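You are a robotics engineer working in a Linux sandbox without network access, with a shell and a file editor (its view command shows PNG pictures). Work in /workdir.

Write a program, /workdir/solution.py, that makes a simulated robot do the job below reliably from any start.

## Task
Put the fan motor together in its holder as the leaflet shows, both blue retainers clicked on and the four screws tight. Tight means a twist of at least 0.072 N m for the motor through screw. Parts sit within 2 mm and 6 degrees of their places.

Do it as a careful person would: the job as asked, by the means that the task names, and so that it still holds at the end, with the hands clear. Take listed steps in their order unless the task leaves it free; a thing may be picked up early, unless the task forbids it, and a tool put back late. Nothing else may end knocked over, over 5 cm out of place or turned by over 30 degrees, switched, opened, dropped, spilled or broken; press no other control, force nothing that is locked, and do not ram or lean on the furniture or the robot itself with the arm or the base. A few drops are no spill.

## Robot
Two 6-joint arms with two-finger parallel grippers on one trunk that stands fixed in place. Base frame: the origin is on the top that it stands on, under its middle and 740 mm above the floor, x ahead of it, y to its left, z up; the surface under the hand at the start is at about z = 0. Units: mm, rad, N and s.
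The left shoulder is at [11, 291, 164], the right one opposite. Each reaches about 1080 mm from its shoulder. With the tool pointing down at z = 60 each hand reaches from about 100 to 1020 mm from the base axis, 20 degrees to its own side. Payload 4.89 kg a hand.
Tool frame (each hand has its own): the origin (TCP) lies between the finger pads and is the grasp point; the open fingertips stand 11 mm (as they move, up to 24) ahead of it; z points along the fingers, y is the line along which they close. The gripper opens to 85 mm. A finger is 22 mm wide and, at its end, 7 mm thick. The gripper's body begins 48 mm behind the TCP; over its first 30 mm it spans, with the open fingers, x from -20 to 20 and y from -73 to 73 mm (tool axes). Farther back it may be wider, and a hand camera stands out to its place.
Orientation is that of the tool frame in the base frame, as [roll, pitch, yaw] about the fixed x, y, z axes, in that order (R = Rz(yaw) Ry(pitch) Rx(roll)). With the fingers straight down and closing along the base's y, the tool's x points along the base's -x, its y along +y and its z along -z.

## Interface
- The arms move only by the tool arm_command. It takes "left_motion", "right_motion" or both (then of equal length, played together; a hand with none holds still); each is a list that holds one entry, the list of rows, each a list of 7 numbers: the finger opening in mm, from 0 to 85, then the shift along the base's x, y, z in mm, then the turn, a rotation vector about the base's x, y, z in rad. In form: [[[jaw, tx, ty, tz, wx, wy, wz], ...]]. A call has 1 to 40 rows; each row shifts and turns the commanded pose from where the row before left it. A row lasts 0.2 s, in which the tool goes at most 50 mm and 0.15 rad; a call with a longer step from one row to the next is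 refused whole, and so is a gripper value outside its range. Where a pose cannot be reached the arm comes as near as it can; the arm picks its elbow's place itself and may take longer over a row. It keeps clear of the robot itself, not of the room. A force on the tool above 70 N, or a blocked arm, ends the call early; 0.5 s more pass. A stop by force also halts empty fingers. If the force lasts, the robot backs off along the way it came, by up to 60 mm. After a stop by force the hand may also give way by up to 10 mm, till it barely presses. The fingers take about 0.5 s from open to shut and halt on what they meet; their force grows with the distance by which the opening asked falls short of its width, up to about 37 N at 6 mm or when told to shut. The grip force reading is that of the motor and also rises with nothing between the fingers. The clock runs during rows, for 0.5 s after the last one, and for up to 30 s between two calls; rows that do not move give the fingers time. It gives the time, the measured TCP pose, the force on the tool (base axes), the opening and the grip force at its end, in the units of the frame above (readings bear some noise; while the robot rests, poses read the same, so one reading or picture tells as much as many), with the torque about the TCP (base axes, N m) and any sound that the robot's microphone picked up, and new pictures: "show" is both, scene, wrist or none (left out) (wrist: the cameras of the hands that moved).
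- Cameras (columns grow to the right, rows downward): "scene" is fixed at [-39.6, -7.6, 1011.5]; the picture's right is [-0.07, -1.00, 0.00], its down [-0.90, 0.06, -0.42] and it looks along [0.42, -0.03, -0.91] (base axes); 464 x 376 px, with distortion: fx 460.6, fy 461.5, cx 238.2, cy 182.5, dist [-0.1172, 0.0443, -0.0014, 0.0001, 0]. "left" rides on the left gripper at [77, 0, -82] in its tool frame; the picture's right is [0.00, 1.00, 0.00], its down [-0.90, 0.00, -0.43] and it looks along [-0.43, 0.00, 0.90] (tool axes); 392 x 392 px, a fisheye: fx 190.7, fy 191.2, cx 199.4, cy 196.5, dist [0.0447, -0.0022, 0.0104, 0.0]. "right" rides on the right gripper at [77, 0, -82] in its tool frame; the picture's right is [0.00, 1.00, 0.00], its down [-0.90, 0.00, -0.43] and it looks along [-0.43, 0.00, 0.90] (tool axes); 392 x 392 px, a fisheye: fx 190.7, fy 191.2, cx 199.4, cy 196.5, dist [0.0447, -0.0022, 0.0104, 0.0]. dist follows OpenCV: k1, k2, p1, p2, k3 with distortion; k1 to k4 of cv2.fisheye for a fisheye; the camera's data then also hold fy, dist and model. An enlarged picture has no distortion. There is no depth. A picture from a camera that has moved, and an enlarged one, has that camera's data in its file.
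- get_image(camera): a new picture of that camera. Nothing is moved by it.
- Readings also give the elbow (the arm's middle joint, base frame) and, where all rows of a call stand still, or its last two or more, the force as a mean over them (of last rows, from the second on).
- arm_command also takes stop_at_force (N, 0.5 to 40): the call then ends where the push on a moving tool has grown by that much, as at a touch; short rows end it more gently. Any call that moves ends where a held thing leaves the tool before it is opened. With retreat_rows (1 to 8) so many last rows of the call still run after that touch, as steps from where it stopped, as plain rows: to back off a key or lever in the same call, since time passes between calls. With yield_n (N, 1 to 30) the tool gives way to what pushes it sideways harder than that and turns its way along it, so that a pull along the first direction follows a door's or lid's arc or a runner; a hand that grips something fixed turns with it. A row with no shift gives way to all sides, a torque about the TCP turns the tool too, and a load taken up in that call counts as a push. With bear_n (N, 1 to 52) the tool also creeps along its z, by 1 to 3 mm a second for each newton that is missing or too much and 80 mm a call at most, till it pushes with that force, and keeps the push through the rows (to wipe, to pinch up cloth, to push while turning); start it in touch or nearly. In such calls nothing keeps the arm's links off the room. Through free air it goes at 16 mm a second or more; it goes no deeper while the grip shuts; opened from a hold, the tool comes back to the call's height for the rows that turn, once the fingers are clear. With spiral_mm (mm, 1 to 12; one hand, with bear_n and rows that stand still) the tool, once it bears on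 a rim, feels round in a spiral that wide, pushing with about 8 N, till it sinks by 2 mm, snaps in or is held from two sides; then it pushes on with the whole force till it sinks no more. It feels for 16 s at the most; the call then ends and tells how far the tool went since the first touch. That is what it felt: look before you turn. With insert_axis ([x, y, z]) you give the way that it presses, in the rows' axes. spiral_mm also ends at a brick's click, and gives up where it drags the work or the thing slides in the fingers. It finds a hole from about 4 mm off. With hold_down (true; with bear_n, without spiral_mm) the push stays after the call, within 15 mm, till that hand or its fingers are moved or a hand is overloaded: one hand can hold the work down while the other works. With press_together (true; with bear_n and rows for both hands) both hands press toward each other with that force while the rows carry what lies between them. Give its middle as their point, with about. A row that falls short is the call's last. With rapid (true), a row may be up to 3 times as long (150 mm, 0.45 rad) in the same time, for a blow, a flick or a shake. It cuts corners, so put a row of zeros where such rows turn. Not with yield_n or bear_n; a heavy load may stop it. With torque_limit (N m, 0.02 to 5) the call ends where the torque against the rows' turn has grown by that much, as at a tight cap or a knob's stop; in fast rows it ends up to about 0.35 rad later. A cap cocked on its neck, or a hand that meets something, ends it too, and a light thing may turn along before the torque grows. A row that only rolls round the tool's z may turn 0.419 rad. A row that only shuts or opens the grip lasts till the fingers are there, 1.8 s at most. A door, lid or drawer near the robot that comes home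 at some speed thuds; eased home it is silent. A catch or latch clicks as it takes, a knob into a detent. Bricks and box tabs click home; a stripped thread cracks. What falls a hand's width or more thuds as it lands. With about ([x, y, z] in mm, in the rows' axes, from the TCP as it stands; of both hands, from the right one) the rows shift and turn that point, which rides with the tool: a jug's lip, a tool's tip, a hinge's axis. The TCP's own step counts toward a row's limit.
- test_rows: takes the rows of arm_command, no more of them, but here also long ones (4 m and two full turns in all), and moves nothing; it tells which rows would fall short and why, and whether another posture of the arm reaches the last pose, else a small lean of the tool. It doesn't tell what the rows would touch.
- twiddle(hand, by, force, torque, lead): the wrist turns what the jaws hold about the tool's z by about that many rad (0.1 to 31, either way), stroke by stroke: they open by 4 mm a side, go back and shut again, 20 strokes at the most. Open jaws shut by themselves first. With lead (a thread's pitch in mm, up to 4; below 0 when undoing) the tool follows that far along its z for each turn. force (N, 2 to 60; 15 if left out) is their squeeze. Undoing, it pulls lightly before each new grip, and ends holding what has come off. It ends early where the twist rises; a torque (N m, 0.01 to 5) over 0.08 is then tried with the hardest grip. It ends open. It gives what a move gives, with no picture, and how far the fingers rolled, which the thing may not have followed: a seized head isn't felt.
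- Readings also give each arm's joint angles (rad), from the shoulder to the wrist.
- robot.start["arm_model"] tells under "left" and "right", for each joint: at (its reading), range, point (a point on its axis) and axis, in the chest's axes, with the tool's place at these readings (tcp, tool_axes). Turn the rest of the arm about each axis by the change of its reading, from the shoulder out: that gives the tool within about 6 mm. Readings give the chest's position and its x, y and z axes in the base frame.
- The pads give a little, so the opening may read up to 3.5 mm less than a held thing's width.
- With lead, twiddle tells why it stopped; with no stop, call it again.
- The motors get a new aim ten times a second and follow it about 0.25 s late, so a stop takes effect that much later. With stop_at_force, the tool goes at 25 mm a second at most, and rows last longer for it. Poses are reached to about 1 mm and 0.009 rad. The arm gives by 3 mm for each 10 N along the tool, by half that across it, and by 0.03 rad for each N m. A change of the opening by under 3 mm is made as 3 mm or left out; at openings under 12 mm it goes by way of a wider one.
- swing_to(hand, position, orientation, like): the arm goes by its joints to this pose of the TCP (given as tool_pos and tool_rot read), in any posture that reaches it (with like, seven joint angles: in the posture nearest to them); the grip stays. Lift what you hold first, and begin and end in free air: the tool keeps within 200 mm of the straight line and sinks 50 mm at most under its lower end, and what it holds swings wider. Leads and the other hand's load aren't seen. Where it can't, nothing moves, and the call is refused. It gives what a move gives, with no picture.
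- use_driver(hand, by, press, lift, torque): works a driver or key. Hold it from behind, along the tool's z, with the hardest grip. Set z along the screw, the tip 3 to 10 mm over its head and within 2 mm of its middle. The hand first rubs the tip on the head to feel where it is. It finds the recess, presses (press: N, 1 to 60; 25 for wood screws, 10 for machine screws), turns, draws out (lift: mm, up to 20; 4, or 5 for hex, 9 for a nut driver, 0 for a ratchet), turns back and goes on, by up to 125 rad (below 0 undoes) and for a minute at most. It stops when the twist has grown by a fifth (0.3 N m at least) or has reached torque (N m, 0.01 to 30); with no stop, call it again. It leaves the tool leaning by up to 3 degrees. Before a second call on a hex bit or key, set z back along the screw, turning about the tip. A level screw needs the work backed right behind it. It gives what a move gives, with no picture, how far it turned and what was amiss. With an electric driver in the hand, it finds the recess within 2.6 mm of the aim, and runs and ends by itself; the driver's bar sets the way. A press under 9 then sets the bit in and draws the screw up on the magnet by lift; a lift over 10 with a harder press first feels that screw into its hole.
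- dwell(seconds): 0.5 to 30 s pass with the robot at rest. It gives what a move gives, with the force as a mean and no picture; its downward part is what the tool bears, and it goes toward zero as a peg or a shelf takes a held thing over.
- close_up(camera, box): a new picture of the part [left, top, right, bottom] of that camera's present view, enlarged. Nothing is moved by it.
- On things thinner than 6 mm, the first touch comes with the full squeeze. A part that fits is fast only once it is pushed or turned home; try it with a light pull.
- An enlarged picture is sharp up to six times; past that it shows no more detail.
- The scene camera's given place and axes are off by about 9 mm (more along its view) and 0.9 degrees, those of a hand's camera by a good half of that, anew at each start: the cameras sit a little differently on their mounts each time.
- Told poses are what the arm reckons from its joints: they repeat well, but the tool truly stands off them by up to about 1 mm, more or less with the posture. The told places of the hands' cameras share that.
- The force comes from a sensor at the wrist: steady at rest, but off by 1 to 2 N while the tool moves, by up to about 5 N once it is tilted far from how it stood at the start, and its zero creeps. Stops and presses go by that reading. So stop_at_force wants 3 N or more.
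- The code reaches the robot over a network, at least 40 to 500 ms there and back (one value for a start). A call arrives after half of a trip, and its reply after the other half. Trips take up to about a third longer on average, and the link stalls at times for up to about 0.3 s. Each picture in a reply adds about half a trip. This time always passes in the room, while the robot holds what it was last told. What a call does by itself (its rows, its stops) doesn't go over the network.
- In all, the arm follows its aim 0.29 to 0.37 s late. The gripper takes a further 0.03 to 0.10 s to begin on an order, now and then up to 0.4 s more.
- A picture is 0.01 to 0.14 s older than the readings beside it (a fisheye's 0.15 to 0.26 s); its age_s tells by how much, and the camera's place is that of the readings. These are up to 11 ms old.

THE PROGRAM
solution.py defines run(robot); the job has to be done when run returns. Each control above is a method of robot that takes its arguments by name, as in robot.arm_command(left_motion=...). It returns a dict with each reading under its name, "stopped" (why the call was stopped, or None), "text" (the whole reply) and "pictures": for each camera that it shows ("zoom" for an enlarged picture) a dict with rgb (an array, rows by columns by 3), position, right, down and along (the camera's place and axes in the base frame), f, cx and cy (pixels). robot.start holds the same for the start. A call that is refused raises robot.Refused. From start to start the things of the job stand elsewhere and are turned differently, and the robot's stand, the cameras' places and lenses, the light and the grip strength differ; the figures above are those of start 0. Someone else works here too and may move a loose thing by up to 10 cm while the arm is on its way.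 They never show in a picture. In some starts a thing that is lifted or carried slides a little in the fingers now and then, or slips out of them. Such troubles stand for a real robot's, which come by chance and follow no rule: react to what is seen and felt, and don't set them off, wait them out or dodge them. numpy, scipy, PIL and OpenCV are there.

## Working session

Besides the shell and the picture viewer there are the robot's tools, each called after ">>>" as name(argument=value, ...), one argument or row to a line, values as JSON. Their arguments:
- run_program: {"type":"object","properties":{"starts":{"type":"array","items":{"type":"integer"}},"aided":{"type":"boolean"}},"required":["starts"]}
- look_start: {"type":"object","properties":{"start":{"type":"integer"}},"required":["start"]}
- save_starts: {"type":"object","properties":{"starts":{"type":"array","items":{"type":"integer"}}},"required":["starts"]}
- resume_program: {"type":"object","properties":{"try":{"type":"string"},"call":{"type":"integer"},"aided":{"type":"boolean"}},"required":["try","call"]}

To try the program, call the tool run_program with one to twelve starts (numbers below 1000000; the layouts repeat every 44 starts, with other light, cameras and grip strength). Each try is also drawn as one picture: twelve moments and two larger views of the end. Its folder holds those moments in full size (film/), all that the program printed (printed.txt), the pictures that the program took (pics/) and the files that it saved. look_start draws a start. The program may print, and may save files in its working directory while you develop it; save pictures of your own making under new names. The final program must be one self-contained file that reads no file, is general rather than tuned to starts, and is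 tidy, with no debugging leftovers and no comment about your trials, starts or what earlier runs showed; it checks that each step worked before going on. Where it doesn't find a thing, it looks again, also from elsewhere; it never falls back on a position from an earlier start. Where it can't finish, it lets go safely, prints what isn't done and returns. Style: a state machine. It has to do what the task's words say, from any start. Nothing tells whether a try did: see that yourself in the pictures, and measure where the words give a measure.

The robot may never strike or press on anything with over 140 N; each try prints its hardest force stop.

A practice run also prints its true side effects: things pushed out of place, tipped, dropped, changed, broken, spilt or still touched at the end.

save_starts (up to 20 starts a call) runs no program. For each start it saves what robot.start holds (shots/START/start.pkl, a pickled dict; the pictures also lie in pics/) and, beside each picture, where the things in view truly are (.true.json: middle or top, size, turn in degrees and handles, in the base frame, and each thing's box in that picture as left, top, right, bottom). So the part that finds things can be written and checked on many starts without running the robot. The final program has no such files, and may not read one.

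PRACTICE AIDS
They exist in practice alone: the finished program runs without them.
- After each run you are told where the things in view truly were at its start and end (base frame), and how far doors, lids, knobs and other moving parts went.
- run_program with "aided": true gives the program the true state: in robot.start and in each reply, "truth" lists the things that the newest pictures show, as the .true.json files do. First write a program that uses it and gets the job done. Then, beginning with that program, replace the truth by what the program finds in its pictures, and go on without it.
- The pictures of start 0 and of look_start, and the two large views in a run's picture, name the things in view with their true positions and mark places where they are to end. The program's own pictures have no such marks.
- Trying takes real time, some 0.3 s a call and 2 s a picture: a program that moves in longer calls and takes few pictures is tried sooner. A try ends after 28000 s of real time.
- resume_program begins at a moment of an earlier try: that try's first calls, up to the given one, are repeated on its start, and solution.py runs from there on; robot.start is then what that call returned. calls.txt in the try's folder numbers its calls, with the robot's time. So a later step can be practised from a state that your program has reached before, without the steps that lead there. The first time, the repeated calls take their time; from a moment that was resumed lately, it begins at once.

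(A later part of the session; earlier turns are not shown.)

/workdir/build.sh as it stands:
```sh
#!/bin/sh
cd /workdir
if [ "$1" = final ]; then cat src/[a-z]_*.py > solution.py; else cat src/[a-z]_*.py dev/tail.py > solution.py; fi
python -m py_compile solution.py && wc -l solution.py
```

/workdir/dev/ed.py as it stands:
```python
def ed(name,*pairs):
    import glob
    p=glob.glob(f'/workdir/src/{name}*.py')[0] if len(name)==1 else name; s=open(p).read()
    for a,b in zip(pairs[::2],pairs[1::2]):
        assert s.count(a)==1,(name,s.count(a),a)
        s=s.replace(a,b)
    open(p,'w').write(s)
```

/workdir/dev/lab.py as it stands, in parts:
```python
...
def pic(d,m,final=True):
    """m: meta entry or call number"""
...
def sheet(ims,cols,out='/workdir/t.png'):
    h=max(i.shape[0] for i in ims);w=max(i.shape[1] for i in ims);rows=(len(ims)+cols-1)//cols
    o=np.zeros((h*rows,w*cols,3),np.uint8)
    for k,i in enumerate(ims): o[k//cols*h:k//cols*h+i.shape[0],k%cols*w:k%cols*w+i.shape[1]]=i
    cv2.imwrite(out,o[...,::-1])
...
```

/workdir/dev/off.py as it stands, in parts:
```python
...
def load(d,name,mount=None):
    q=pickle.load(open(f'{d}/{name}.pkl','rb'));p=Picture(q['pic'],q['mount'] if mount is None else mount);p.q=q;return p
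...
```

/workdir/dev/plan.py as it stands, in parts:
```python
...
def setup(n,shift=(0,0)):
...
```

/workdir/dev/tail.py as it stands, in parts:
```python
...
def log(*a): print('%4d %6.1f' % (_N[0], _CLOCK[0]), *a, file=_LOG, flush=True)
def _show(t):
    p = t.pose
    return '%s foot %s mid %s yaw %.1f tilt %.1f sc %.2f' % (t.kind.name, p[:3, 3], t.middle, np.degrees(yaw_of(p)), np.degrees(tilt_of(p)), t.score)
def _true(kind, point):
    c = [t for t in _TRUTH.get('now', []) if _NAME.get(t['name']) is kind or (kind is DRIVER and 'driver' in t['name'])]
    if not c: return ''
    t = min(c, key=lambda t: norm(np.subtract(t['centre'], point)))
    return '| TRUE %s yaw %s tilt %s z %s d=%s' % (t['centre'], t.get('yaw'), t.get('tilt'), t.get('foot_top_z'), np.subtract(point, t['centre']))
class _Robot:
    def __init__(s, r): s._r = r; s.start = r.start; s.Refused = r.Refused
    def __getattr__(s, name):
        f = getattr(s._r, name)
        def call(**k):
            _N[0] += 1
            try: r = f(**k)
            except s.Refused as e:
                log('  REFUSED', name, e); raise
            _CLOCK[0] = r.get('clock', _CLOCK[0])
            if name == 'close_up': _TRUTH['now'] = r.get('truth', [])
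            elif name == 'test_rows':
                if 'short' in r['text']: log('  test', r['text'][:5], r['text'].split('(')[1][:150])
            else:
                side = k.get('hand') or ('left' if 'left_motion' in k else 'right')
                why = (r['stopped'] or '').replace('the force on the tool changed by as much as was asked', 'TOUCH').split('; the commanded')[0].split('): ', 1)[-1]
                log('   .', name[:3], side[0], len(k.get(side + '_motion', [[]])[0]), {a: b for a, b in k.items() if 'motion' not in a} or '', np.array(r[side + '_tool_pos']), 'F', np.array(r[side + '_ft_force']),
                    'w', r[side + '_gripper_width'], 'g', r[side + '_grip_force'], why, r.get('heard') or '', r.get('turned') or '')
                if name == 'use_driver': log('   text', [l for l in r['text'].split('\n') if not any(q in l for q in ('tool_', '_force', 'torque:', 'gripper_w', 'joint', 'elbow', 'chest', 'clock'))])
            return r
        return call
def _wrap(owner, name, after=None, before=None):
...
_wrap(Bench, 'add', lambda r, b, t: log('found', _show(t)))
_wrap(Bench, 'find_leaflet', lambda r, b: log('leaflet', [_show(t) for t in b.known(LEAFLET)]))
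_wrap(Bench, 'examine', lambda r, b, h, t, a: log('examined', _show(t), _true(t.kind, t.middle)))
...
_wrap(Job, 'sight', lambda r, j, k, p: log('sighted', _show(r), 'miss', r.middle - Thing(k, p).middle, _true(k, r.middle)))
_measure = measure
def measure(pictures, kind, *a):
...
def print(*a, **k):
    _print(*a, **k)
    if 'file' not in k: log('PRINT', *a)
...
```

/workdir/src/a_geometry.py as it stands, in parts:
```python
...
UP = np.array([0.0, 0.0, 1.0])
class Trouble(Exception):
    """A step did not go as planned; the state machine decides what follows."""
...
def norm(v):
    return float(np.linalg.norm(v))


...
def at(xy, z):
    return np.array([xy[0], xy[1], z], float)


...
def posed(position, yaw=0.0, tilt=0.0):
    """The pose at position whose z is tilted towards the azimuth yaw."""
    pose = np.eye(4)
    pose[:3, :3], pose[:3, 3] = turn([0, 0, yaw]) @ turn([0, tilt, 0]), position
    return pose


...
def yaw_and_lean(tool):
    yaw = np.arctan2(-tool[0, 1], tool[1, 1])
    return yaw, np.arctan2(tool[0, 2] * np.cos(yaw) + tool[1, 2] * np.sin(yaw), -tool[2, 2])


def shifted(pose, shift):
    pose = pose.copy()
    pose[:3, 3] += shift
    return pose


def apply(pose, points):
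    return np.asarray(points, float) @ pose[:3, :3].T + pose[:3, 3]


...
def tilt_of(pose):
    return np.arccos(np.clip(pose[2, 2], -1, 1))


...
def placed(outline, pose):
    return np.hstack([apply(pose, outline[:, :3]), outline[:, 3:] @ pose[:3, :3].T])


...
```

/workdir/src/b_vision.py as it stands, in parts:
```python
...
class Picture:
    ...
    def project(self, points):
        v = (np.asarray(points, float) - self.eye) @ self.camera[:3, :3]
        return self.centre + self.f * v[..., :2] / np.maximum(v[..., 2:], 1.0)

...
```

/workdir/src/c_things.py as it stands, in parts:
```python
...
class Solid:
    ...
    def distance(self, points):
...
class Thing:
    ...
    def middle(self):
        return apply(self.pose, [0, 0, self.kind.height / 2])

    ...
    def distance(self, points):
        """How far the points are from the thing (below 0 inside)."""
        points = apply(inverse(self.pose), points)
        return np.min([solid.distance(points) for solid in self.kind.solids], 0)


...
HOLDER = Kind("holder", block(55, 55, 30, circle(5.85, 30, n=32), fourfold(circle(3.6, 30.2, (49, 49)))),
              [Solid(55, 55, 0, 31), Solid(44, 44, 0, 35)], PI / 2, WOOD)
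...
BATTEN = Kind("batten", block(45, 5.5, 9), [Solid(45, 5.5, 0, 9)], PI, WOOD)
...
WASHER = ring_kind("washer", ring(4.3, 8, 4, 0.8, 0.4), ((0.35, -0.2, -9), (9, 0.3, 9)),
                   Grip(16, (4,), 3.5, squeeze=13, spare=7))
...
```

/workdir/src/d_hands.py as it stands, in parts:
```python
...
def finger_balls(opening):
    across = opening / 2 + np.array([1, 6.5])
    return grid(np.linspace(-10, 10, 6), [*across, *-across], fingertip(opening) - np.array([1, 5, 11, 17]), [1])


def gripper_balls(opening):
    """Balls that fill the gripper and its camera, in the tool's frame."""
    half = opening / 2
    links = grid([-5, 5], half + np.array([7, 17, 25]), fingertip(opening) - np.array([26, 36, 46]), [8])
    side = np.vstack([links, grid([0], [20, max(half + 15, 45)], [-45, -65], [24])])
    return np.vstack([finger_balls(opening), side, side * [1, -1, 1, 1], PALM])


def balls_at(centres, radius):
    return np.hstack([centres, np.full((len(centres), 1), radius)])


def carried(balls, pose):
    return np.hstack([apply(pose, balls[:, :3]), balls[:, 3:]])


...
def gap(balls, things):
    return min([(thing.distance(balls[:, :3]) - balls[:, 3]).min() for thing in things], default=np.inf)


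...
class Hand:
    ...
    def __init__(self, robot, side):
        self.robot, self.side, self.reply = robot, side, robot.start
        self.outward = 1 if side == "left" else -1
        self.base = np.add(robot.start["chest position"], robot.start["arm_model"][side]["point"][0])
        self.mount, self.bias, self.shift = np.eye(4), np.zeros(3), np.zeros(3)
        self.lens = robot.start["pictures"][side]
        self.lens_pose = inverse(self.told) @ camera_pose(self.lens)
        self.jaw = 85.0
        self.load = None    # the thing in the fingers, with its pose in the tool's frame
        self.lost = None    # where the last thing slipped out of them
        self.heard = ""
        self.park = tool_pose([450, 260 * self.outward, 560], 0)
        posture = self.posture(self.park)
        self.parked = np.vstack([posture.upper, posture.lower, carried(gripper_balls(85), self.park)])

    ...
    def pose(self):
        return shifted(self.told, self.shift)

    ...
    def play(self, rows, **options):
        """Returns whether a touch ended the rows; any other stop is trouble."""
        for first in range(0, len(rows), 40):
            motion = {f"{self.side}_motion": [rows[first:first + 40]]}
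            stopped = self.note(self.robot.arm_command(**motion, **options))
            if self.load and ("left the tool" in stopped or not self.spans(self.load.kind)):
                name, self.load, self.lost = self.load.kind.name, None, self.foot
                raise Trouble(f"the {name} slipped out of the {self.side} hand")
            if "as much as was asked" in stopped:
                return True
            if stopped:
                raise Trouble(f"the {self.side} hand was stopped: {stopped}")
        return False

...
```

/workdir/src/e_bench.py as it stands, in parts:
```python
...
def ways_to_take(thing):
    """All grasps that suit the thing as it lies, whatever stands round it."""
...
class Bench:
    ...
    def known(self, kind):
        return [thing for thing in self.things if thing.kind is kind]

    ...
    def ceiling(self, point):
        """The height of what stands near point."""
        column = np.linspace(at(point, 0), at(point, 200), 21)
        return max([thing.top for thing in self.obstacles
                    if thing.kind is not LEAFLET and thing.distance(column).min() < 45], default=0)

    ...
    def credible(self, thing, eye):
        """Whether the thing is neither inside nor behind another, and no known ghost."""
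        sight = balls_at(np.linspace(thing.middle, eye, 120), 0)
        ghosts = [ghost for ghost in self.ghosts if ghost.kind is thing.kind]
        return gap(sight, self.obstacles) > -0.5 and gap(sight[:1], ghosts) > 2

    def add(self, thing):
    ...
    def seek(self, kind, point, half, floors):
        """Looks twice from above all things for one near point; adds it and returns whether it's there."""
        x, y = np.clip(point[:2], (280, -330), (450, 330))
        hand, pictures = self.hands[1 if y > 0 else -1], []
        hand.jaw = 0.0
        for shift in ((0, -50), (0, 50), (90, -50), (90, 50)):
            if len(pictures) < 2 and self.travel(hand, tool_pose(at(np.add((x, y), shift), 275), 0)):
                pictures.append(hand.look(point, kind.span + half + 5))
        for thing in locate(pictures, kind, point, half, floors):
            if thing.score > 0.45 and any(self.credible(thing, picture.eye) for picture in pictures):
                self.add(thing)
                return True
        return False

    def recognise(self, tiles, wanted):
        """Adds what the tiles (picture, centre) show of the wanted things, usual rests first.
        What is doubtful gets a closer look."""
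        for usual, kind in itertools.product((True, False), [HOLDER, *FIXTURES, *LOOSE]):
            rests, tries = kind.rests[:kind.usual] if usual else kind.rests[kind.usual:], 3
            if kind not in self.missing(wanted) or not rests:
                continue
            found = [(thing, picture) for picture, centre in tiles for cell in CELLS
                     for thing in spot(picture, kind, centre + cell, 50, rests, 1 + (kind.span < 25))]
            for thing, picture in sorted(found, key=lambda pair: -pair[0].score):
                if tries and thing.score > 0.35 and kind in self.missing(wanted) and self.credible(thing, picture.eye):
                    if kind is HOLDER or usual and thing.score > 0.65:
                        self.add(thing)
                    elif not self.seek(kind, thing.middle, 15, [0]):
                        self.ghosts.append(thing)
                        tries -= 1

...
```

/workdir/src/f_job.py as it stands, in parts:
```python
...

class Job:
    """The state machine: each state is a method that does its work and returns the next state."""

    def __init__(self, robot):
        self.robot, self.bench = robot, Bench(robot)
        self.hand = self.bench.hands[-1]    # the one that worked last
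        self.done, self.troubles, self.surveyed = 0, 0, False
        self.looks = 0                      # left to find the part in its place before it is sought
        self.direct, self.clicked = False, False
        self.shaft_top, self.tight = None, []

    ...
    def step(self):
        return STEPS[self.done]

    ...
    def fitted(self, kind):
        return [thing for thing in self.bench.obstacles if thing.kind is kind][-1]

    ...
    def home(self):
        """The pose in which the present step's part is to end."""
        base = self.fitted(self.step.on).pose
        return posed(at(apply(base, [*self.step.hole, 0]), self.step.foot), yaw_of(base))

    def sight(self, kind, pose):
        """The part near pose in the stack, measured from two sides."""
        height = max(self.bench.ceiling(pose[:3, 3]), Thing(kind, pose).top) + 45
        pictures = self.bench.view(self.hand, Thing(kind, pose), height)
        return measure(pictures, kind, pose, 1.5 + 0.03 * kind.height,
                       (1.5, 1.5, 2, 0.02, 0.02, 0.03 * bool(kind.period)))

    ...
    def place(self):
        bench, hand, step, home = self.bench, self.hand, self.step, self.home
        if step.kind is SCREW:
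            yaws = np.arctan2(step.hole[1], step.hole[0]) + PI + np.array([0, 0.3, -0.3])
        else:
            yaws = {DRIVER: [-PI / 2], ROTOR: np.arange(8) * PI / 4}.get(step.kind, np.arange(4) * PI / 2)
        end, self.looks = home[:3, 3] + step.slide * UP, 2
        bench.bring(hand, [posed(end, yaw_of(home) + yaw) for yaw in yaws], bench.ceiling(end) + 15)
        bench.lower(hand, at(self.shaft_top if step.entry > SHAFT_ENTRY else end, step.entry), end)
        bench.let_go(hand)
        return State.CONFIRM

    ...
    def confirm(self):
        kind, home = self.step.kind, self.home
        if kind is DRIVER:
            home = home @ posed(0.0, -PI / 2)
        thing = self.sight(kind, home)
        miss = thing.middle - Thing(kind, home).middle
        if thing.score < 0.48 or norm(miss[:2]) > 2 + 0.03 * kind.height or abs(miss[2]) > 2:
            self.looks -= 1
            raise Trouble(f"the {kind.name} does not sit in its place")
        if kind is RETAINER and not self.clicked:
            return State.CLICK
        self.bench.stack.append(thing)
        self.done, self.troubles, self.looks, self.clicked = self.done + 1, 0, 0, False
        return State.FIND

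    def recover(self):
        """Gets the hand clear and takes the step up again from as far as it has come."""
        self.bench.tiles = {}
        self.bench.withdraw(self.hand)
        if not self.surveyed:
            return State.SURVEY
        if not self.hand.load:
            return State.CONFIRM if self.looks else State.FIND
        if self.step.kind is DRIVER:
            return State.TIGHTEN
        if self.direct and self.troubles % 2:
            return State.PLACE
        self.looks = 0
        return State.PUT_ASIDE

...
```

```bash
cd /workdir && cat > /tmp/q.py <<'E'
exec(open('/workdir/dev/plan.py').read().split("if __name__")[0])
f,job,b=setup(8,np.zeros(2))
t=min((t for t in b.things if t.kind.grip),key=lambda t:norm(t.middle[:2]-(351,-317)))
for az in (-52,-70,-90):
    p=posed([0,0,0],np.radians(az),np.radians(48));t.pose=shifted(p,np.array([351,-317,7.3])-Thing(WASHER,p).middle)
    W=sorted(ways_to_take(t));print(az,len(W),t.bottom,gap(balls_at(placed(WASHER.shape.edges,t.pose)[:,:3],0),b.known(BATTEN)))
    grip=t.kind.grip;balls = np.vstack([gripper_balls(grip.width + grip.spare), finger_balls(grip.width)])
    R=[]
    for g in W:
        column = np.vstack([carried(balls, shifted(g.tool, z * UP)) for z in (0, 10, 25, 45, 70)])
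        o=min((o for o in b.things if o is not t and o.distance(t.middle)<150),key=lambda o:gap(column,[o]))
        R.append((round(gap(column,[o]),1),o.kind.name,round(g.cost,1),g.direct,np.degrees(yaw_and_lean(g.tool)).round().tolist(),apply(g.held,4*UP).round(1).tolist()))
    for r in sorted(R,reverse=True)[:4]: print('  ',r)
d='023_start8';ims=[]
for n in (13,73,108):
    p=pic(d,n);u=p.project([351,-317,7]).astype(int);ims.append(cv2.resize(np.uint8(p.rgb[u[1]-25:u[1]+25,u[0]-25:u[0]+25]),None,fx=6,fy=6,interpolation=cv2.INTER_CUBIC))
sheet(ims,3)
E
OMP_NUM_THREADS=1 python /tmp/q.py
```

```text
-52 78 0.016580183463130282 0.3386879156599232
   (np.float64(0.5), 'driver stand', np.float64(36.6), False, [-52.0, -3.0], [3.9, 0.0, 22.0])
   (np.float64(0.3), 'driver stand', np.float64(36.1), False, [-52.0, -3.0], [4.0, 0.0, 20.9])
   (np.float64(-0.8), 'batten', np.float64(33.5), False, [-52.0, -3.0], [-0.1, 0.0, 22.0])
   (np.float64(-0.8), 'batten', np.float64(32.9), False, [-52.0, -3.0], [0.0, 0.0, 20.9])
-70 78 0.016580183463129394 -0.3582992106740459
   (np.float64(-2.3), 'batten', np.float64(40.3), False, [-70.0, -3.0], [-8.6, 0.0, 22.0])
   (np.float64(-2.3), 'batten', np.float64(39.1), False, [-70.0, -3.0], [-7.1, 0.0, 22.0])
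   (np.float64(-2.3), 'batten', np.float64(36.7), False, [-70.0, -3.0], [-4.1, 0.0, 22.0])
   (np.float64(-2.3), 'batten', np.float64(33.5), False, [-70.0, -3.0], [-0.1, 0.0, 22.0])
-90 78 0.016580183463129394 -1.3176196901612798
   (np.float64(-4.5), 'driver stand', np.float64(40.3), False, [90.0, 3.0], [8.6, 0.0, 22.0])
   (np.float64(-4.5), 'driver stand', np.float64(40.3), False, [-90.0, -3.0], [-8.6, 0.0, 22.0])
   (np.float64(-4.8), 'driver stand', np.float64(39.7), False, [90.0, 3.0], [8.5, 0.0, 20.9])
   (np.float64(-4.8), 'driver stand', np.float64(39.7), False, [-90.0, -3.0], [-8.5, 0.0, 20.9])
```

View /workdir/t.png

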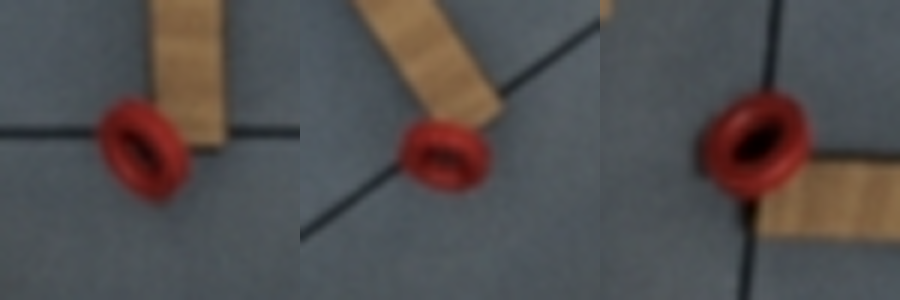

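```bash
cd /workdir && cat > /tmp/e5.py <<'E'
exec(open('/workdir/dev/ed.py').read())
ed('d','[-45, -65], [24])','[-45, -65], [22])',
'''        self.lost = None    # where the last thing slipped out of them
''','','name, self.load, self.lost = self.load.kind.name, None, self.foot','name, self.load = self.load.kind.name, None')
ed('e','''"""Looks twice from above all things for one near point; adds it and returns whether it's there."""''','''"""Looks twice, from above all things, for one of the kind near point; None if there is none."""''',
'''        for thing in locate(pictures, kind, point, half, floors):
            if thing.score > 0.45 and any(self.credible(thing, picture.eye) for picture in pictures):
                self.add(thing)
                return True
        return False
''','''        return next((thing for thing in locate(pictures, kind, point, half, floors) if thing.score > 0.45
                     and any(self.credible(thing, picture.eye) for picture in pictures)), None)
''','''                    if kind is HOLDER or usual and thing.score > 0.65:
                        self.add(thing)
                    elif not self.seek(kind, thing.middle, 15, [0]):
''','''                    sure = kind is HOLDER or usual and thing.score > 0.65
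                    if seen := thing if sure else self.seek(kind, thing.middle, 15, [0]):
                        self.add(seen)
                    else:
''')
ed('f','''        self.looks = 0                      # left to find the part in its place before it is sought
        self.direct, self.clicked = False, False
''','''        self.direct, self.offered, self.clicked = False, False, False
''','''        end, self.looks = home[:3, 3] + step.slide * UP, 2
''','''        end, self.offered = home[:3, 3] + step.slide * UP, True
''','''        thing = self.sight(kind, home)
        miss = thing.middle - Thing(kind, home).middle
        if thing.score < 0.48 or norm(miss[:2]) > 2 + 0.03 * kind.height or abs(miss[2]) > 2:
            self.looks -= 1
            raise Trouble(f"the {kind.name} does not sit in its place")
''','''        thing = self.sight(kind, home)
        if not sits(thing, home):
            holder = self.fitted(HOLDER).middle
            floors = np.arange(0, self.bench.ceiling(holder), 20)
            thing = self.bench.seek(kind, at(holder, floors[-1] / 2), 55, floors)
        if not sits(thing, home):
            self.bench.things += [thing] if thing else []
            self.offered = self.clicked = False
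            raise Trouble(f"the {kind.name} does not sit in its place")
''','self.done, self.troubles, self.looks, self.clicked = self.done + 1, 0, 0, False','self.done, self.troubles, self.offered, self.clicked = self.done + 1, 0, False, False',
'State.CONFIRM if self.looks else','State.CONFIRM if self.offered else','        self.looks = 0\n','        self.offered = False\n',
'''class Job:
''','''def sits(thing, home):
    """Whether the thing was seen well, and at the pose home."""
    if not thing or thing.score < 0.48 or tilt_of(thing.pose) > 0.09:
        return False
    miss = thing.middle - Thing(thing.kind, home).middle
    return norm(miss[:2]) < 2 + 0.03 * thing.kind.height and abs(miss[2]) < 2


class Job:
''')
ed('/workdir/dev/tail.py',"_wrap(Bench, 'find_leaflet'","_wrap(Bench, 'seek', lambda r, b, k, p, *a: log('seek', k.name, p, '->', r and _show(r), _true(k, p if r is None else r.middle)))\n_wrap(Bench, 'find_leaflet'",
"np.array(r[side + '_tool_pos']), 'F'","np.array(r[side + '_tool_pos']), np.degrees(yaw_and_lean(_rot(r[side + '_tool_rot']))).round(), 'F'",
"class _Robot:","def _rot(e): return Rotation.from_euler('xyz', e).as_matrix()\nclass _Robot:",
"_measure = measure","""_locate = locate
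def locate(pictures, kind, *a):
    r = _locate(pictures, kind, *a)
    log('  locate', kind.name, ['%.2f t%.0f a%.0f %s' % (t.score, np.degrees(tilt_of(t.pose)), np.degrees(np.arctan2(t.pose[1, 2], t.pose[0, 2])), t.middle.round()) for t in r[:3]])
    return r
_measure = measure""")
E
python /tmp/e5.py && ./build.sh && cat > dev/sum.sh <<'E'
#!/bin/sh
# sum.sh RUNPREFIX : troubles and ends
cd /workdir/runs
for r in $1_start*; do echo "# $r $(tail -1 $r/log.txt | cut -c1-60)"; grep "PRINT\|Error\|REFUSED" $r/log.txt | grep -v "not done" | sed 's/PRINT //; s/; the commanded.*//' | cut -c1-${W:-150} | head -${N:-8}; done
E
chmod +x dev/sum.sh
```

```text
1617 solution.py
```

>>> run_program(
  starts=[44,45,47,50,52,9,54,55,57,59],
  aided=true,
)

```text
start 44: the program ran to its end; ended at 1507 s after 1111 calls; force stops 1, the hardest at 111 N; side effects: none; picture: runs/025_start44/film.png
truly, at the start (base frame, mm): rear end shield middle [160.0, -6.0, 17.0], turned 100.0 degrees; wound stator middle [262.0, 200.0, 21.0], turned 173.0 degrees; front end shield middle [437.0, 93.0, 18.0], turned 31.0 degrees; motor rotor middle [378.0, 213.0, 78.0], turned 143.0 degrees; black spacer sleeve middle [234.0, -220.0, 5.0], turned 45.0 degrees; oil felt ring middle [229.0, -64.0, 5.0], turned -110.0 degrees; bronze bush middle [165.0, -142.0, 6.0], turned -128.0 degrees; red thrust washer middle [183.0, -193.0, 2.0], turned -98.0 degrees; oil felt ring middle [267.0, 92.0, 5.0], turned 158.0 degrees; bronze bush middle [448.0, -21.0, 6.0], turned 33.0 degrees; red thrust washer middle [315.0, -348.0, 2.0], turned -104.0 degrees; blue bearing retainer middle [156.0, -300.0, 5.0], turned 89.0 degrees; blue bearing retainer middle [382.0, -116.0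, 5.0], turned -115.0 degrees; motor through screw middle [410.0, -190.0, 30.0], turned -90.0 degrees; motor through screw middle [410.0, -220.0, 30.0], turned -90.0 degrees; motor through screw middle [410.0, -250.0, 30.0], turned -90.0 degrees
truly, at the end (base frame, mm): rear end shield middle [305.0, -12.0, 52.0], turned 133.0 degrees; wound stator middle [262.0, 200.0, 21.0], turned 173.0 degrees; front end shield middle [437.0, 94.0, 18.0], turned 31.0 degrees; motor rotor middle [378.0, 213.0, 78.0], turned 143.0 degrees; black spacer sleeve middle [234.0, -220.0, 5.0], turned 45.0 degrees; oil felt ring middle [407.0, -140.0, 12.0], turned 101.0 degrees; bronze bush middle [421.0, 37.0, 7.0], turned -112.0 degrees; red thrust washer middle [321.0, -28.0, 41.0], turned -76.0 degrees; oil felt ring middle [267.0, 92.0, 5.0], turned 158.0 degrees; bronze bush middle [448.0, -21.0, 6.0], turned 33.0 degrees; red thrust washer middle [319.0, -28.0, 48.0], turned -110.0 degrees; blue bearing retainer middle [156.0, -300.0, 5.0], turned 89.0 degrees; blue bearing retainer middle [257.0, -199.0, 5.0], turned 106.0 degrees; motor through screw middle [410.0, -190.0, 30.0], turned -90.0 degrees; motor through screw middle [410.0, -220.0, 30.0], turned -90.0 degrees; motor through screw middle [410.0, -250.0, 30.0], turned -90.0 degrees
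pick: the left hand was stopped: stopped in row 24 (left hand): the force on the tool passed its limit at 111 N (the readings are from after the stop); the commanded pose is now the measured one
confirm: the washer does not sit in its place
confirm: the washer does not sit in its place
find: no washer is to be seen
find: no washer is to be seen
find: no washer is to be seen
find: no washer is to be seen
find: no washer is to be seen
not done: washer
not done: stator
not done: rotor
not done: sleeve
not done: washer
not done: front end shield
not done: screw
not done: screw
not done: screw
not done: screw
not done: driver
not done: bush
not done: felt ring
not done: retainer

start 45: the program ran to its end; ended at 1631 s after 809 calls; force stops 0; side effects: none; picture: runs/025_start45/film.png
truly, at the start (base frame, mm): rear end shield middle [417.0, -106.0, 17.0], turned 4.0 degrees; wound stator middle [197.0, 126.0, 21.0], turned 178.0 degrees; front end shield middle [219.0, 263.0, 18.0], turned 117.0 degrees; motor rotor middle [394.0, 26.0, 17.0], turned -99.0 degrees; black spacer sleeve middle [412.0, -278.0, 5.0], turned 112.0 degrees; oil felt ring middle [282.0, -189.0, 5.0], turned -174.0 degrees; bronze bush middle [259.0, -126.0, 6.0], turned -164.0 degrees; red thrust washer middle [195.0, -319.0, 2.0], turned -106.0 degrees; oil felt ring middle [81.0, -55.0, 5.0], turned -65.0 degrees; bronze bush middle [136.0, -61.0, 6.0], turned 146.0 degrees; red thrust washer middle [169.0, -271.0, 2.0], turned -83.0 degrees; blue bearing retainer middle [267.0, 65.0, 5.0], turned 39.0 degrees; blue bearing retainer middle [413.0, -207.0, 5.0], turned 148.0 degrees; motor through screw middle [360.0, -190.0, 30.0], turned -90.0 degrees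; motor through screw middle [360.0, -220.0, 30.0], turned -90.0 degrees; motor through screw middle [360.0, -250.0, 30.0], turned -90.0 degrees
truly, at the end (base frame, mm): rear end shield middle [270.0, -25.0, 47.0], turned 0.0 degrees; wound stator middle [270.0, -25.0, 70.0], turned 180.0 degrees; front end shield middle [270.0, -25.0, 93.0], turned 89.0 degrees; motor rotor middle [270.0, -25.0, 86.0], turned -134.0 degrees; black spacer sleeve middle [270.0, -25.0, 86.0], turned 84.0 degrees; oil felt ring middle [270.0, -25.0, 45.0], turned -176.0 degrees; bronze bush middle [270.0, -25.0, 46.0], turned 165.0 degrees; red thrust washer middle [270.0, -25.0, 56.0], turned -135.0 degrees; bronze bush middle [270.0, -25.0, 112.0], turned 169.0 degrees; red thrust washer middle [270.0, -25.0, 93.0], turned -37.0 degrees; blue bearing retainer middle [270.0, -25.0, 51.0], turned 40.0 degrees; blue bearing retainer middle [270.0, -25.0, 116.0], turned 148.0 degrees; motor through screw middle [294.0, 0.0, 78.0], turned -117.0 degrees; motor through screw middle [245.0, -49.0, 78.0], turned -125.0 degrees; motor through screw middle [245.0, 0.0, 78.0], turned 4.0 degrees; motor through screw middle [294.0, -49.0, 78.0], turned -172.0 degrees
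pick: the fingers did not close on the bush
pick: the bush is no longer where it was seen

start 47: the program ran to its end; ended at 386 s after 194 calls; force stops 0; side effects: none; picture: runs/025_start47/film.png
truly, at the start (base frame, mm): rear end shield middle [122.0, 268.0, 17.0], turned -168.0 degrees; wound stator middle [343.0, 108.0, 21.0], turned 179.0 degrees; front end shield middle [223.0, 311.0, 18.0], turned 90.0 degrees; motor rotor middle [347.0, -60.0, 17.0], turned -27.0 degrees; black spacer sleeve middle [85.0, 93.0, 5.0], turned 12.0 degrees; oil felt ring middle [170.0, -76.0, 5.0], turned 128.0 degrees; bronze bush middle [429.0, -305.0, 6.0], turned -51.0 degrees; red thrust washer middle [153.0, -318.0, 2.0], turned -65.0 degrees; oil felt ring middle [315.0, -171.0, 5.0], turned 147.0 degrees; bronze bush middle [194.0, -437.0, 6.0], turned -106.0 degrees; red thrust washer middle [309.0, -316.0, 2.0], turned -75.0 degrees; blue bearing retainer middle [435.0, -183.0, 5.0], turned -86.0 degrees; blue bearing retainer middle [176.0, -206.0, 5.0], turned 48.0 degrees; motor through screw middle [360.0, -190.0, 30.0], turned -90.0 degrees; motor through screw middle [360.0, -220.0, 30.0], turned -90.0 degrees; motor through screw middle [360.0, -250.0, 30.0], turned -90.0 degrees
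truly, at the end (base frame, mm): rear end shield middle [119.0, 264.0, 17.0], turned -168.0 degrees; wound stator middle [343.0, 108.0, 21.0], turned 179.0 degrees; front end shield middle [245.0, 180.0, 18.0], turned 91.0 degrees; motor rotor middle [347.0, -60.0, 17.0], turned -27.0 degrees; black spacer sleeve middle [85.0, 93.0, 5.0], turned 12.0 degrees; oil felt ring middle [170.0, -76.0, 5.0], turned 128.0 degrees; bronze bush middle [429.0, -305.0, 6.0], turned -51.0 degrees; red thrust washer middle [153.0, -318.0, 2.0], turned -65.0 degrees; oil felt ring middle [315.0, -171.0, 5.0], turned 147.0 degrees; bronze bush middle [194.0, -437.0, 6.0], turned -106.0 degrees; red thrust washer middle [309.0, -316.0, 2.0], turned -75.0 degrees; blue bearing retainer middle [435.0, -183.0, 5.0], turned -86.0 degrees; blue bearing retainer middle [176.0, -206.0, 5.0], turned 48.0 degrees; motor through screw middle [360.0, -190.0, 30.0], turned -90.0 degrees; motor through screw middle [360.0, -220.0, 30.0], turned -90.0 degrees; motor through screw middle [360.0, -250.0, 30.0], turned -90.0 degrees
pick: the fingers met something at the rear end shield
pick: the fingers met something at the rear end shield
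put_aside: the front end shield slipped out of the right hand
pick: the fingers met something at the rear end shield
pick: the fingers met something at the rear end shield
pick: neither hand can get at a rear end shield
pick: the fingers met something at the rear end shield
pick: the fingers met something at the rear end shield
not done: rear end shield
not done: bush
not done: felt ring
not done: retainer
not done: washer
not done: stator
not done: rotor
not done: sleeve
not done: washer
not done: front end shield
not done: screw
not done: screw
not done: screw
not done: screw
not done: driver
not done: bush
not done: felt ring
not done: retainer

start 50: the program ran to its end; ended at 2039 s after 1088 calls; force stops 0; side effects: none; picture: runs/025_start50/film.png
truly, at the start (base frame, mm): rear end shield middle [148.0, 35.0, 17.0], turned 82.0 degrees; wound stator middle [429.0, 160.0, 21.0], turned 70.0 degrees; front end shield middle [257.0, 142.0, 18.0], turned -163.0 degrees; motor rotor middle [384.0, -10.0, 17.0], turned 52.0 degrees; black spacer sleeve middle [248.0, -320.0, 5.0], turned -163.0 degrees; oil felt ring middle [325.0, -165.0, 5.0], turned -88.0 degrees; bronze bush middle [447.0, -287.0, 6.0], turned 159.0 degrees; red thrust washer middle [259.0, -406.0, 2.0], turned -102.0 degrees; oil felt ring middle [200.0, -233.0, 5.0], turned -12.0 degrees; bronze bush middle [411.0, -289.0, 6.0], turned -78.0 degrees; red thrust washer middle [197.0, -283.0, 2.0], turned -113.0 degrees; blue bearing retainer middle [169.0, -457.0, 5.0], turned 117.0 degrees; blue bearing retainer middle [276.0, -243.0, 5.0], turned -79.0 degrees; motor through screw middle [360.0, -240.0, 30.0], turned -90.0 degrees; motor through screw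 middle [360.0, -270.0, 30.0], turned -90.0 degrees; motor through screw middle [360.0, -300.0, 30.0], turned -90.0 degrees
truly, at the end (base frame, mm): rear end shield middle [271.0, -75.0, 47.0], turned 90.0 degrees; wound stator middle [271.0, -75.0, 70.0], turned 90.0 degrees; front end shield middle [271.0, -76.0, 93.0], turned 180.0 degrees; motor rotor middle [270.0, -75.0, 86.0], turned -148.0 degrees; black spacer sleeve middle [271.0, -76.0, 86.0], turned -132.0 degrees; oil felt ring middle [271.0, -75.0, 45.0], turned -40.0 degrees; bronze bush middle [271.0, -75.0, 112.0], turned 152.0 degrees; red thrust washer middle [271.0, -75.0, 56.0], turned -53.0 degrees; oil felt ring middle [271.0, -76.0, 111.0], turned 1.0 degrees; bronze bush middle [270.0, -75.0, 46.0], turned -76.0 degrees; red thrust washer middle [271.0, -75.0, 93.0], turned -153.0 degrees; blue bearing retainer middle [280.0, -202.0, 5.0], turned -91.0 degrees; blue bearing retainer middle [271.0, -75.0, 51.0], turned -79.0 degrees; motor through screw middle [295.0, -51.0, 78.0], turned -64.0 degrees; motor through screw middle [246.0, -100.0, 78.0], turned -125.0 degrees; motor through screw middle [246.0, -51.0, 78.0], turned -4.0 degrees
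pick: the retainer is not where the fingers took it
place: the retainer is not where the fingers took it
place: the retainer does not go into its place
place: the retainer does not go into its place
pick: the retainer is not where the fingers took it
place: the retainer is not where the fingers took it
place: the retainer does not go into its place
place: the retainer does not go into its place
not done: retainer

start 52: the program ran to its end; ended at 1024 s after 510 calls; force stops 0; side effects: none; picture: runs/025_start52/film.png
truly, at the start (base frame, mm): rear end shield middle [376.0, 124.0, 17.0], turned -37.0 degrees; wound stator middle [252.0, -139.0, 21.0], turned -16.0 degrees; front end shield middle [426.0, 307.0, 18.0], turned -120.0 degrees; motor rotor middle [215.0, 215.0, 17.0], turned 66.0 degrees; black spacer sleeve middle [316.0, -198.0, 5.0], turned 95.0 degrees; oil felt ring middle [304.0, -271.0, 5.0], turned 92.0 degrees; bronze bush middle [353.0, -249.0, 6.0], turned -58.0 degrees; red thrust washer middle [224.0, -220.0, 2.0], turned -124.0 degrees; oil felt ring middle [128.0, -137.0, 5.0], turned -81.0 degrees; bronze bush middle [440.0, 38.0, 6.0], turned -107.0 degrees; red thrust washer middle [351.0, -317.0, 7.0], turned -95.0 degrees; blue bearing retainer middle [299.0, -378.0, 5.0], turned -24.0 degrees; blue bearing retainer middle [433.0, -81.0, 5.0], turned 154.0 degrees; motor through screw middle [410.0, -190.0, 30.0], turned -90.0 degrees; motor through screw middle [410.0, -220.0, 30.0], turned -90.0 degrees; motor through screw middle [410.0, -250.0, 30.0], turned -90.0 degrees
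truly, at the end (base frame, mm): rear end shield middle [320.0, -25.0, 47.0], turned 0.0 degrees; wound stator middle [321.0, -25.0, 70.0], turned 0.0 degrees; front end shield middle [426.0, 307.0, 18.0], turned -120.0 degrees; motor rotor middle [321.0, -25.0, 86.0], turned 45.0 degrees; black spacer sleeve middle [321.0, -24.0, 86.0], turned 88.0 degrees; oil felt ring middle [304.0, -271.0, 5.0], turned 92.0 degrees; bronze bush middle [321.0, -25.0, 46.0], turned -59.0 degrees; red thrust washer middle [321.0, -25.0, 56.0], turned -170.0 degrees; bronze bush middle [440.0, 38.0, 6.0], turned -107.0 degrees; red thrust washer middle [351.0, -317.0, 7.0], turned -95.0 degrees; blue bearing retainer middle [299.0, -378.0, 5.0], turned -24.0 degrees; blue bearing retainer middle [320.0, -25.0, 51.0], turned 172.0 degrees; motor through screw middle [410.0, -190.0, 30.0], turned -90.0 degrees; motor through screw middle [410.0, -220.0, 30.0], turned -90.0 degrees; motor through screw middle [410.0, -250.0, 30.0], turned -90.0 degrees; motor through screw middle [410.0, -280.0, 30.0], turned -90.0 degrees
click: the fingers did not meet the retainer
pick: neither hand can get at a washer
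pick: neither hand can get at a washer
pick: neither hand can get at a washer
pick: neither hand can get at a washer
pick: neither hand can get at a washer
pick: neither hand can get at a washer
pick: neither hand can get at a washer
pick: neither hand can get at a washer
not done: washer
not done: front end shield
not done: screw
not done: screw
not done: screw
not done: screw
not done: driver
not done: bush
not done: felt ring
not done: retainer

start 9: the program ran to its end; ended at 545 s after 342 calls; force stops 1, the hardest at 70 N; side effects: none; picture: runs/025_start9/film.png
truly, at the start (base frame, mm): rear end shield middle [469.0, -98.0, 17.0], turned 127.0 degrees; wound stator middle [473.0, 150.0, 21.0], turned -17.0 degrees; front end shield middle [222.0, 137.0, 18.0], turned -74.0 degrees; motor rotor middle [318.0, 284.0, 17.0], turned 98.0 degrees; black spacer sleeve middle [262.0, -142.0, 5.0], turned -64.0 degrees; oil felt ring middle [117.0, -239.0, 5.0], turned -179.0 degrees; bronze bush middle [405.0, 30.0, 6.0], turned -124.0 degrees; red thrust washer middle [236.0, -353.0, 2.0], turned -70.0 degrees; oil felt ring middle [381.0, 100.0, 5.0], turned 69.0 degrees; bronze bush middle [357.0, -225.0, 6.0], turned 92.0 degrees; red thrust washer middle [282.0, -229.0, 2.0], turned -64.0 degrees; blue bearing retainer middle [497.0, -186.0, 5.0], turned -6.0 degrees; motor through screw middle [410.0, -190.0, 30.0], turned -90.0 degrees; motor through screw middle [410.0, -220.0, 30.0], turned -90.0 degrees; motor through screw middle [410.0, -250.0, 30.0], turned -90.0 degrees; motor through screw middle [410.0, -280.0, 30.0], turned -90.0 degrees
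truly, at the end (base frame, mm): rear end shield middle [320.0, -24.0, 47.0], turned 90.0 degrees; wound stator middle [473.0, 150.0, 21.0], turned -17.0 degrees; front end shield middle [222.0, 137.0, 18.0], turned -74.0 degrees; motor rotor middle [318.0, 284.0, 17.0], turned 98.0 degrees; black spacer sleeve middle [262.0, -142.0, 5.0], turned -64.0 degrees; oil felt ring middle [117.0, -239.0, 5.0], turned -179.0 degrees; bronze bush middle [320.0, -25.0, 46.0], turned -122.0 degrees; red thrust washer middle [236.0, -353.0, 2.0], turned -70.0 degrees; oil felt ring middle [320.0, -25.0, 45.0], turned 66.0 degrees; bronze bush middle [357.0, -225.0, 6.0], turned 92.0 degrees; red thrust washer middle [282.0, -229.0, 2.0], turned -64.0 degrees; blue bearing retainer middle [320.0, -24.0, 51.0], turned 33.0 degrees; blue bearing retainer middle [161.0, -315.0, 5.0], turned -96.0 degrees; motor through screw middle [410.0, -190.0, 30.0], turned -90.0 degrees; motor through screw middle [410.0, -220.0, 30.0], turned -90.0 degrees; motor through screw middle [410.0, -250.0, 30.0], turned -90.0 degrees
click: the left hand was stopped: stopped in row 4 (left hand): the force on the tool passed its limit at 70 N (the readings are from after the stop); the commanded pose is now the measured one
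click: the fingers did not meet the retainer
click: the fingers did not meet the retainer
click: the left hand was stopped: stopped in row 3 (left hand): the held thing left the tool; the commanded pose is now the measured one
click: the fingers did not meet the retainer
click: the fingers did not meet the retainer
click: the fingers did not meet the retainer
click: the left hand was stopped: stopped in row 2 (left hand): the held thing left the tool; the commanded pose is now the measured one
not done: retainer
not done: washer
not done: stator
not done: rotor
not done: sleeve
not done: washer
not done: front end shield
not done: screw
not done: screw
not done: screw
not done: screw
not done: driver
not done: bush
not done: felt ring
not done: retainer

start 54: the program ran to its end; ended at 1521 s after 766 calls; force stops 0; side effects: none; picture: runs/025_start54/film.png
truly, at the start (base frame, mm): rear end shield middle [130.0, -9.0, 17.0], turned 78.0 degrees; wound stator middle [324.0, 61.0, 21.0], turned 54.0 degrees; front end shield middle [316.0, 186.0, 18.0], turned 15.0 degrees; motor rotor middle [460.0, -81.0, 17.0], turned -142.0 degrees; black spacer sleeve middle [464.0, -207.0, 5.0], turned 72.0 degrees; oil felt ring middle [228.0, -55.0, 5.0], turned -141.0 degrees; bronze bush middle [244.0, 32.0, 6.0], turned -77.0 degrees; red thrust washer middle [288.0, -406.0, 2.0], turned -83.0 degrees; oil felt ring middle [148.0, -100.0, 5.0], turned 17.0 degrees; bronze bush middle [277.0, -272.0, 6.0], turned -124.0 degrees; red thrust washer middle [345.0, -291.0, 2.0], turned -68.0 degrees; blue bearing retainer middle [94.0, -250.0, 5.0], turned -148.0 degrees; blue bearing retainer middle [234.0, -193.0, 5.0], turned -148.0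 degrees; motor through screw middle [410.0, -240.0, 30.0], turned -90.0 degrees; motor through screw middle [410.0, -270.0, 30.0], turned -90.0 degrees; motor through screw middle [410.0, -300.0, 30.0], turned -90.0 degrees
truly, at the end (base frame, mm): rear end shield middle [320.0, -75.0, 47.0], turned 90.0 degrees; wound stator middle [320.0, -74.0, 70.0], turned 90.0 degrees; front end shield middle [320.0, -74.0, 93.0], turned 0.0 degrees; motor rotor middle [319.0, -74.0, 86.0], turned -136.0 degrees; black spacer sleeve middle [319.0, -74.0, 86.0], turned 71.0 degrees; oil felt ring middle [320.0, -74.0, 45.0], turned -143.0 degrees; bronze bush middle [319.0, -74.0, 46.0], turned -83.0 degrees; red thrust washer middle [320.0, -75.0, 93.0], turned -85.0 degrees; oil felt ring middle [319.0, -74.0, 111.0], turned -13.0 degrees; bronze bush middle [319.0, -74.0, 112.0], turned -123.0 degrees; red thrust washer middle [319.0, -74.0, 56.0], turned -26.0 degrees; blue bearing retainer middle [320.0, -74.0, 116.0], turned -163.0 degrees; blue bearing retainer middle [320.0, -75.0, 51.0], turned -148.0 degrees; motor through screw middle [295.0, -99.0, 78.0], turned 170.0 degrees; motor through screw middle [344.0, -50.0, 78.0], turned 17.0 degrees; motor through screw middle [295.0, -50.0, 78.0], turned -11.0 degrees

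start 55: the program ran to its end; ended at 2260 s after 1317 calls; force stops 0; side effects: none; picture: runs/025_start55/film.png
truly, at the start (base frame, mm): rear end shield middle [202.0, 201.0, 17.0], turned -137.0 degrees; wound stator middle [447.0, 416.0, 21.0], turned -15.0 degrees; front end shield middle [283.0, 409.0, 18.0], turned 142.0 degrees; motor rotor middle [417.0, 116.0, 17.0], turned 168.0 degrees; black spacer sleeve middle [437.0, 9.0, 5.0], turned 164.0 degrees; oil felt ring middle [372.0, 249.0, 5.0], turned -171.0 degrees; bronze bush middle [170.0, -106.0, 6.0], turned 156.0 degrees; red thrust washer middle [356.0, -127.0, 2.0], turned -123.0 degrees; oil felt ring middle [354.0, -21.0, 5.0], turned -102.0 degrees; bronze bush middle [409.0, 76.0, 6.0], turned 139.0 degrees; red thrust washer middle [457.0, -110.0, 2.0], turned -100.0 degrees; blue bearing retainer middle [200.0, -1.0, 5.0], turned -157.0 degrees; blue bearing retainer middle [242.0, -100.0, 5.0], turned 178.0 degrees; motor through screw middle [410.0, -90.0, 30.0], turned -90.0 degrees; motor through screw middle [410.0, -120.0, 30.0], turned -90.0 degrees; motor through screw middle [410.0, -150.0, 30.0], turned -90.0 degrees
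truly, at the end (base frame, mm): rear end shield middle [320.0, 75.0, 47.0], turned -180.0 degrees; wound stator middle [320.0, 75.0, 70.0], turned 1.0 degrees; front end shield middle [320.0, 75.0, 93.0], turned -180.0 degrees; motor rotor middle [320.0, 75.0, 86.0], turned 89.0 degrees; black spacer sleeve middle [320.0, 75.0, 86.0], turned 149.0 degrees; oil felt ring middle [320.0, 75.0, 45.0], turned -177.0 degrees; bronze bush middle [320.0, 75.0, 46.0], turned 159.0 degrees; red thrust washer middle [320.0, 75.0, 56.0], turned -124.0 degrees; oil felt ring middle [320.0, 75.0, 111.0], turned -89.0 degrees; bronze bush middle [320.0, 75.0, 112.0], turned 125.0 degrees; red thrust washer middle [320.0, 75.0, 93.0], turned -102.0 degrees; blue bearing retainer middle [320.0, 75.0, 51.0], turned -154.0 degrees; blue bearing retainer middle [320.0, 75.0, 116.0], turned -178.0 degrees; motor through screw middle [344.0, 51.0, 78.0], turned -171.0 degrees; motor through screw middle [295.0, 99.0, 78.0], turned -7.0 degrees; motor through screw middle [344.0, 100.0, 78.0], turned -129.0 degrees
place: the rear end shield does not go into its place
place: the rear end shield is not where the fingers took it
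pick: the rotor is no longer where it was seen
find: no rotor is to be seen
pick: the front end shield slipped out of the right hand
click: the fingers did not meet the retainer

start 57: the program ran to its end; ended at 2096 s after 919 calls; force stops 0; side effects: none; picture: runs/025_start57/film.png
truly, at the start (base frame, mm): rear end shield middle [337.0, 70.0, 17.0], turned 160.0 degrees; wound stator middle [171.0, 330.0, 21.0], turned 165.0 degrees; front end shield middle [422.0, 266.0, 18.0], turned 20.0 degrees; motor rotor middle [374.0, -35.0, 17.0], turned -58.0 degrees; oil felt ring middle [264.0, -161.0, 5.0], turned 129.0 degrees; bronze bush middle [238.0, -117.0, 6.0], turned -69.0 degrees; oil felt ring middle [237.0, 175.0, 5.0], turned 171.0 degrees; bronze bush middle [221.0, -160.0, 6.0], turned 47.0 degrees; red thrust washer middle [226.0, -232.0, 2.0], turned -92.0 degrees; blue bearing retainer middle [242.0, 57.0, 5.0], turned -56.0 degrees; blue bearing retainer middle [397.0, -59.0, 5.0], turned 78.0 degrees; motor through screw middle [310.0, -190.0, 30.0], turned -90.0 degrees; motor through screw middle [310.0, -220.0, 30.0], turned -90.0 degrees; motor through screw middle [310.0, -250.0, 30.0], turned -90.0 degrees; motor through screw middle [310.0, -280.0, 30.0], turned -90.0 degrees; leaflet middle [534.0, -25.0, 133.0], turned -90.0 degrees
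truly, at the end (base frame, mm): rear end shield middle [220.0, -25.0, 47.0], turned -180.0 degrees; wound stator middle [220.0, -25.0, 70.0], turned -180.0 degrees; front end shield middle [220.0, -25.0, 93.0], turned 0.0 degrees; motor rotor middle [220.0, -24.0, 86.0], turned -167.0 degrees; oil felt ring middle [220.0, -25.0, 111.0], turned 145.0 degrees; bronze bush middle [220.0, -25.0, 112.0], turned -67.0 degrees; oil felt ring middle [220.0, -25.0, 45.0], turned 174.0 degrees; bronze bush middle [220.0, -24.0, 46.0], turned 56.0 degrees; red thrust washer middle [219.0, -24.0, 56.0], turned -94.0 degrees; blue bearing retainer middle [220.0, -25.0, 51.0], turned -56.0 degrees; blue bearing retainer middle [220.0, -25.0, 116.0], turned 78.0 degrees; motor through screw middle [195.0, -49.0, 78.0], turned -129.0 degrees; motor through screw middle [195.0, 0.0, 78.0], turned -18.0 degrees; motor through screw middle [244.0, 0.0, 78.0], turned -23.0 degrees; motor through screw middle [244.0, -49.0, 78.0], turned -165.0 degrees; electric cross screwdriver middle [318.0, -387.0, 159.0], turned -90.0 degrees
truly, parts that move: way bar (green end pushed in: it drives in; red: o slides from -5 (shut) to 5 (open) mm: 5 at the start, 5 to 5 on the way, 5 at the end
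pick: the fingers met something at the rotor
pick: the fingers met something at the rotor
pick: the right hand was stopped: stopped in row 2 (right hand): the held thing left the tool; the commanded pose is now the measured one
pick: the fingers did not close on the washer
pick: the fingers did not close on the washer
pick: the fingers did not close on the washer
pick: the fingers did not close on the washer

start 59: the program ran to its end; ended at 1518 s after 789 calls; force stops 0; side effects: none; picture: runs/025_start59/film.png
truly, at the start (base frame, mm): rear end shield middle [310.0, 351.0, 17.0], turned -91.0 degrees; wound stator middle [365.0, 54.0, 21.0], turned 37.0 degrees; front end shield middle [71.0, 104.0, 18.0], turned -19.0 degrees; motor rotor middle [450.0, 156.0, 17.0], turned -154.0 degrees; oil felt ring middle [308.0, -152.0, 5.0], turned 41.0 degrees; bronze bush middle [404.0, -188.0, 6.0], turned 180.0 degrees; red thrust washer middle [295.0, -215.0, 2.0], turned -67.0 degrees; oil felt ring middle [371.0, -128.0, 5.0], turned 110.0 degrees; bronze bush middle [251.0, 79.0, 6.0], turned -89.0 degrees; red thrust washer middle [416.0, -247.0, 2.0], turned -51.0 degrees; blue bearing retainer middle [254.0, -361.0, 5.0], turned 178.0 degrees; blue bearing retainer middle [223.0, -178.0, 5.0], turned -39.0 degrees; motor through screw middle [360.0, -190.0, 30.0], turned -90.0 degrees; motor through screw middle [360.0, -220.0, 30.0], turned -90.0 degrees; motor through screw middle [360.0, -250.0, 30.0], turned -90.0 degrees; motor through screw middle [360.0, -280.0, 30.0], turned -90.0 degrees
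truly, at the end (base frame, mm): rear end shield middle [270.0, -25.0, 47.0], turned -90.0 degrees; wound stator middle [270.0, -25.0, 70.0], turned 0.0 degrees; front end shield middle [270.0, -25.0, 93.0], turned 0.0 degrees; motor rotor middle [270.0, -25.0, 86.0], turned 45.0 degrees; oil felt ring middle [270.0, -25.0, 45.0], turned 38.0 degrees; bronze bush middle [270.0, -25.0, 112.0], turned 180.0 degrees; red thrust washer middle [270.0, -25.0, 56.0], turned -38.0 degrees; oil felt ring middle [271.0, -25.0, 111.0], turned 150.0 degrees; bronze bush middle [270.0, -25.0, 46.0], turned -89.0 degrees; red thrust washer middle [270.0, -25.0, 93.0], turned -70.0 degrees; blue bearing retainer middle [270.0, -25.0, 116.0], turned -145.0 degrees; blue bearing retainer middle [270.0, -25.0, 51.0], turned -39.0 degrees; motor through screw middle [294.0, 0.0, 78.0], turned -109.0 degrees; motor through screw middle [245.0, -49.0, 78.0], turned -120.0 degrees; motor through screw middle [245.0, 0.0, 78.0], turned -5.0 degrees; motor through screw middle [294.0, -49.0, 78.0], turned -177.0 degrees
pick: the front end shield slipped out of the left hand
```

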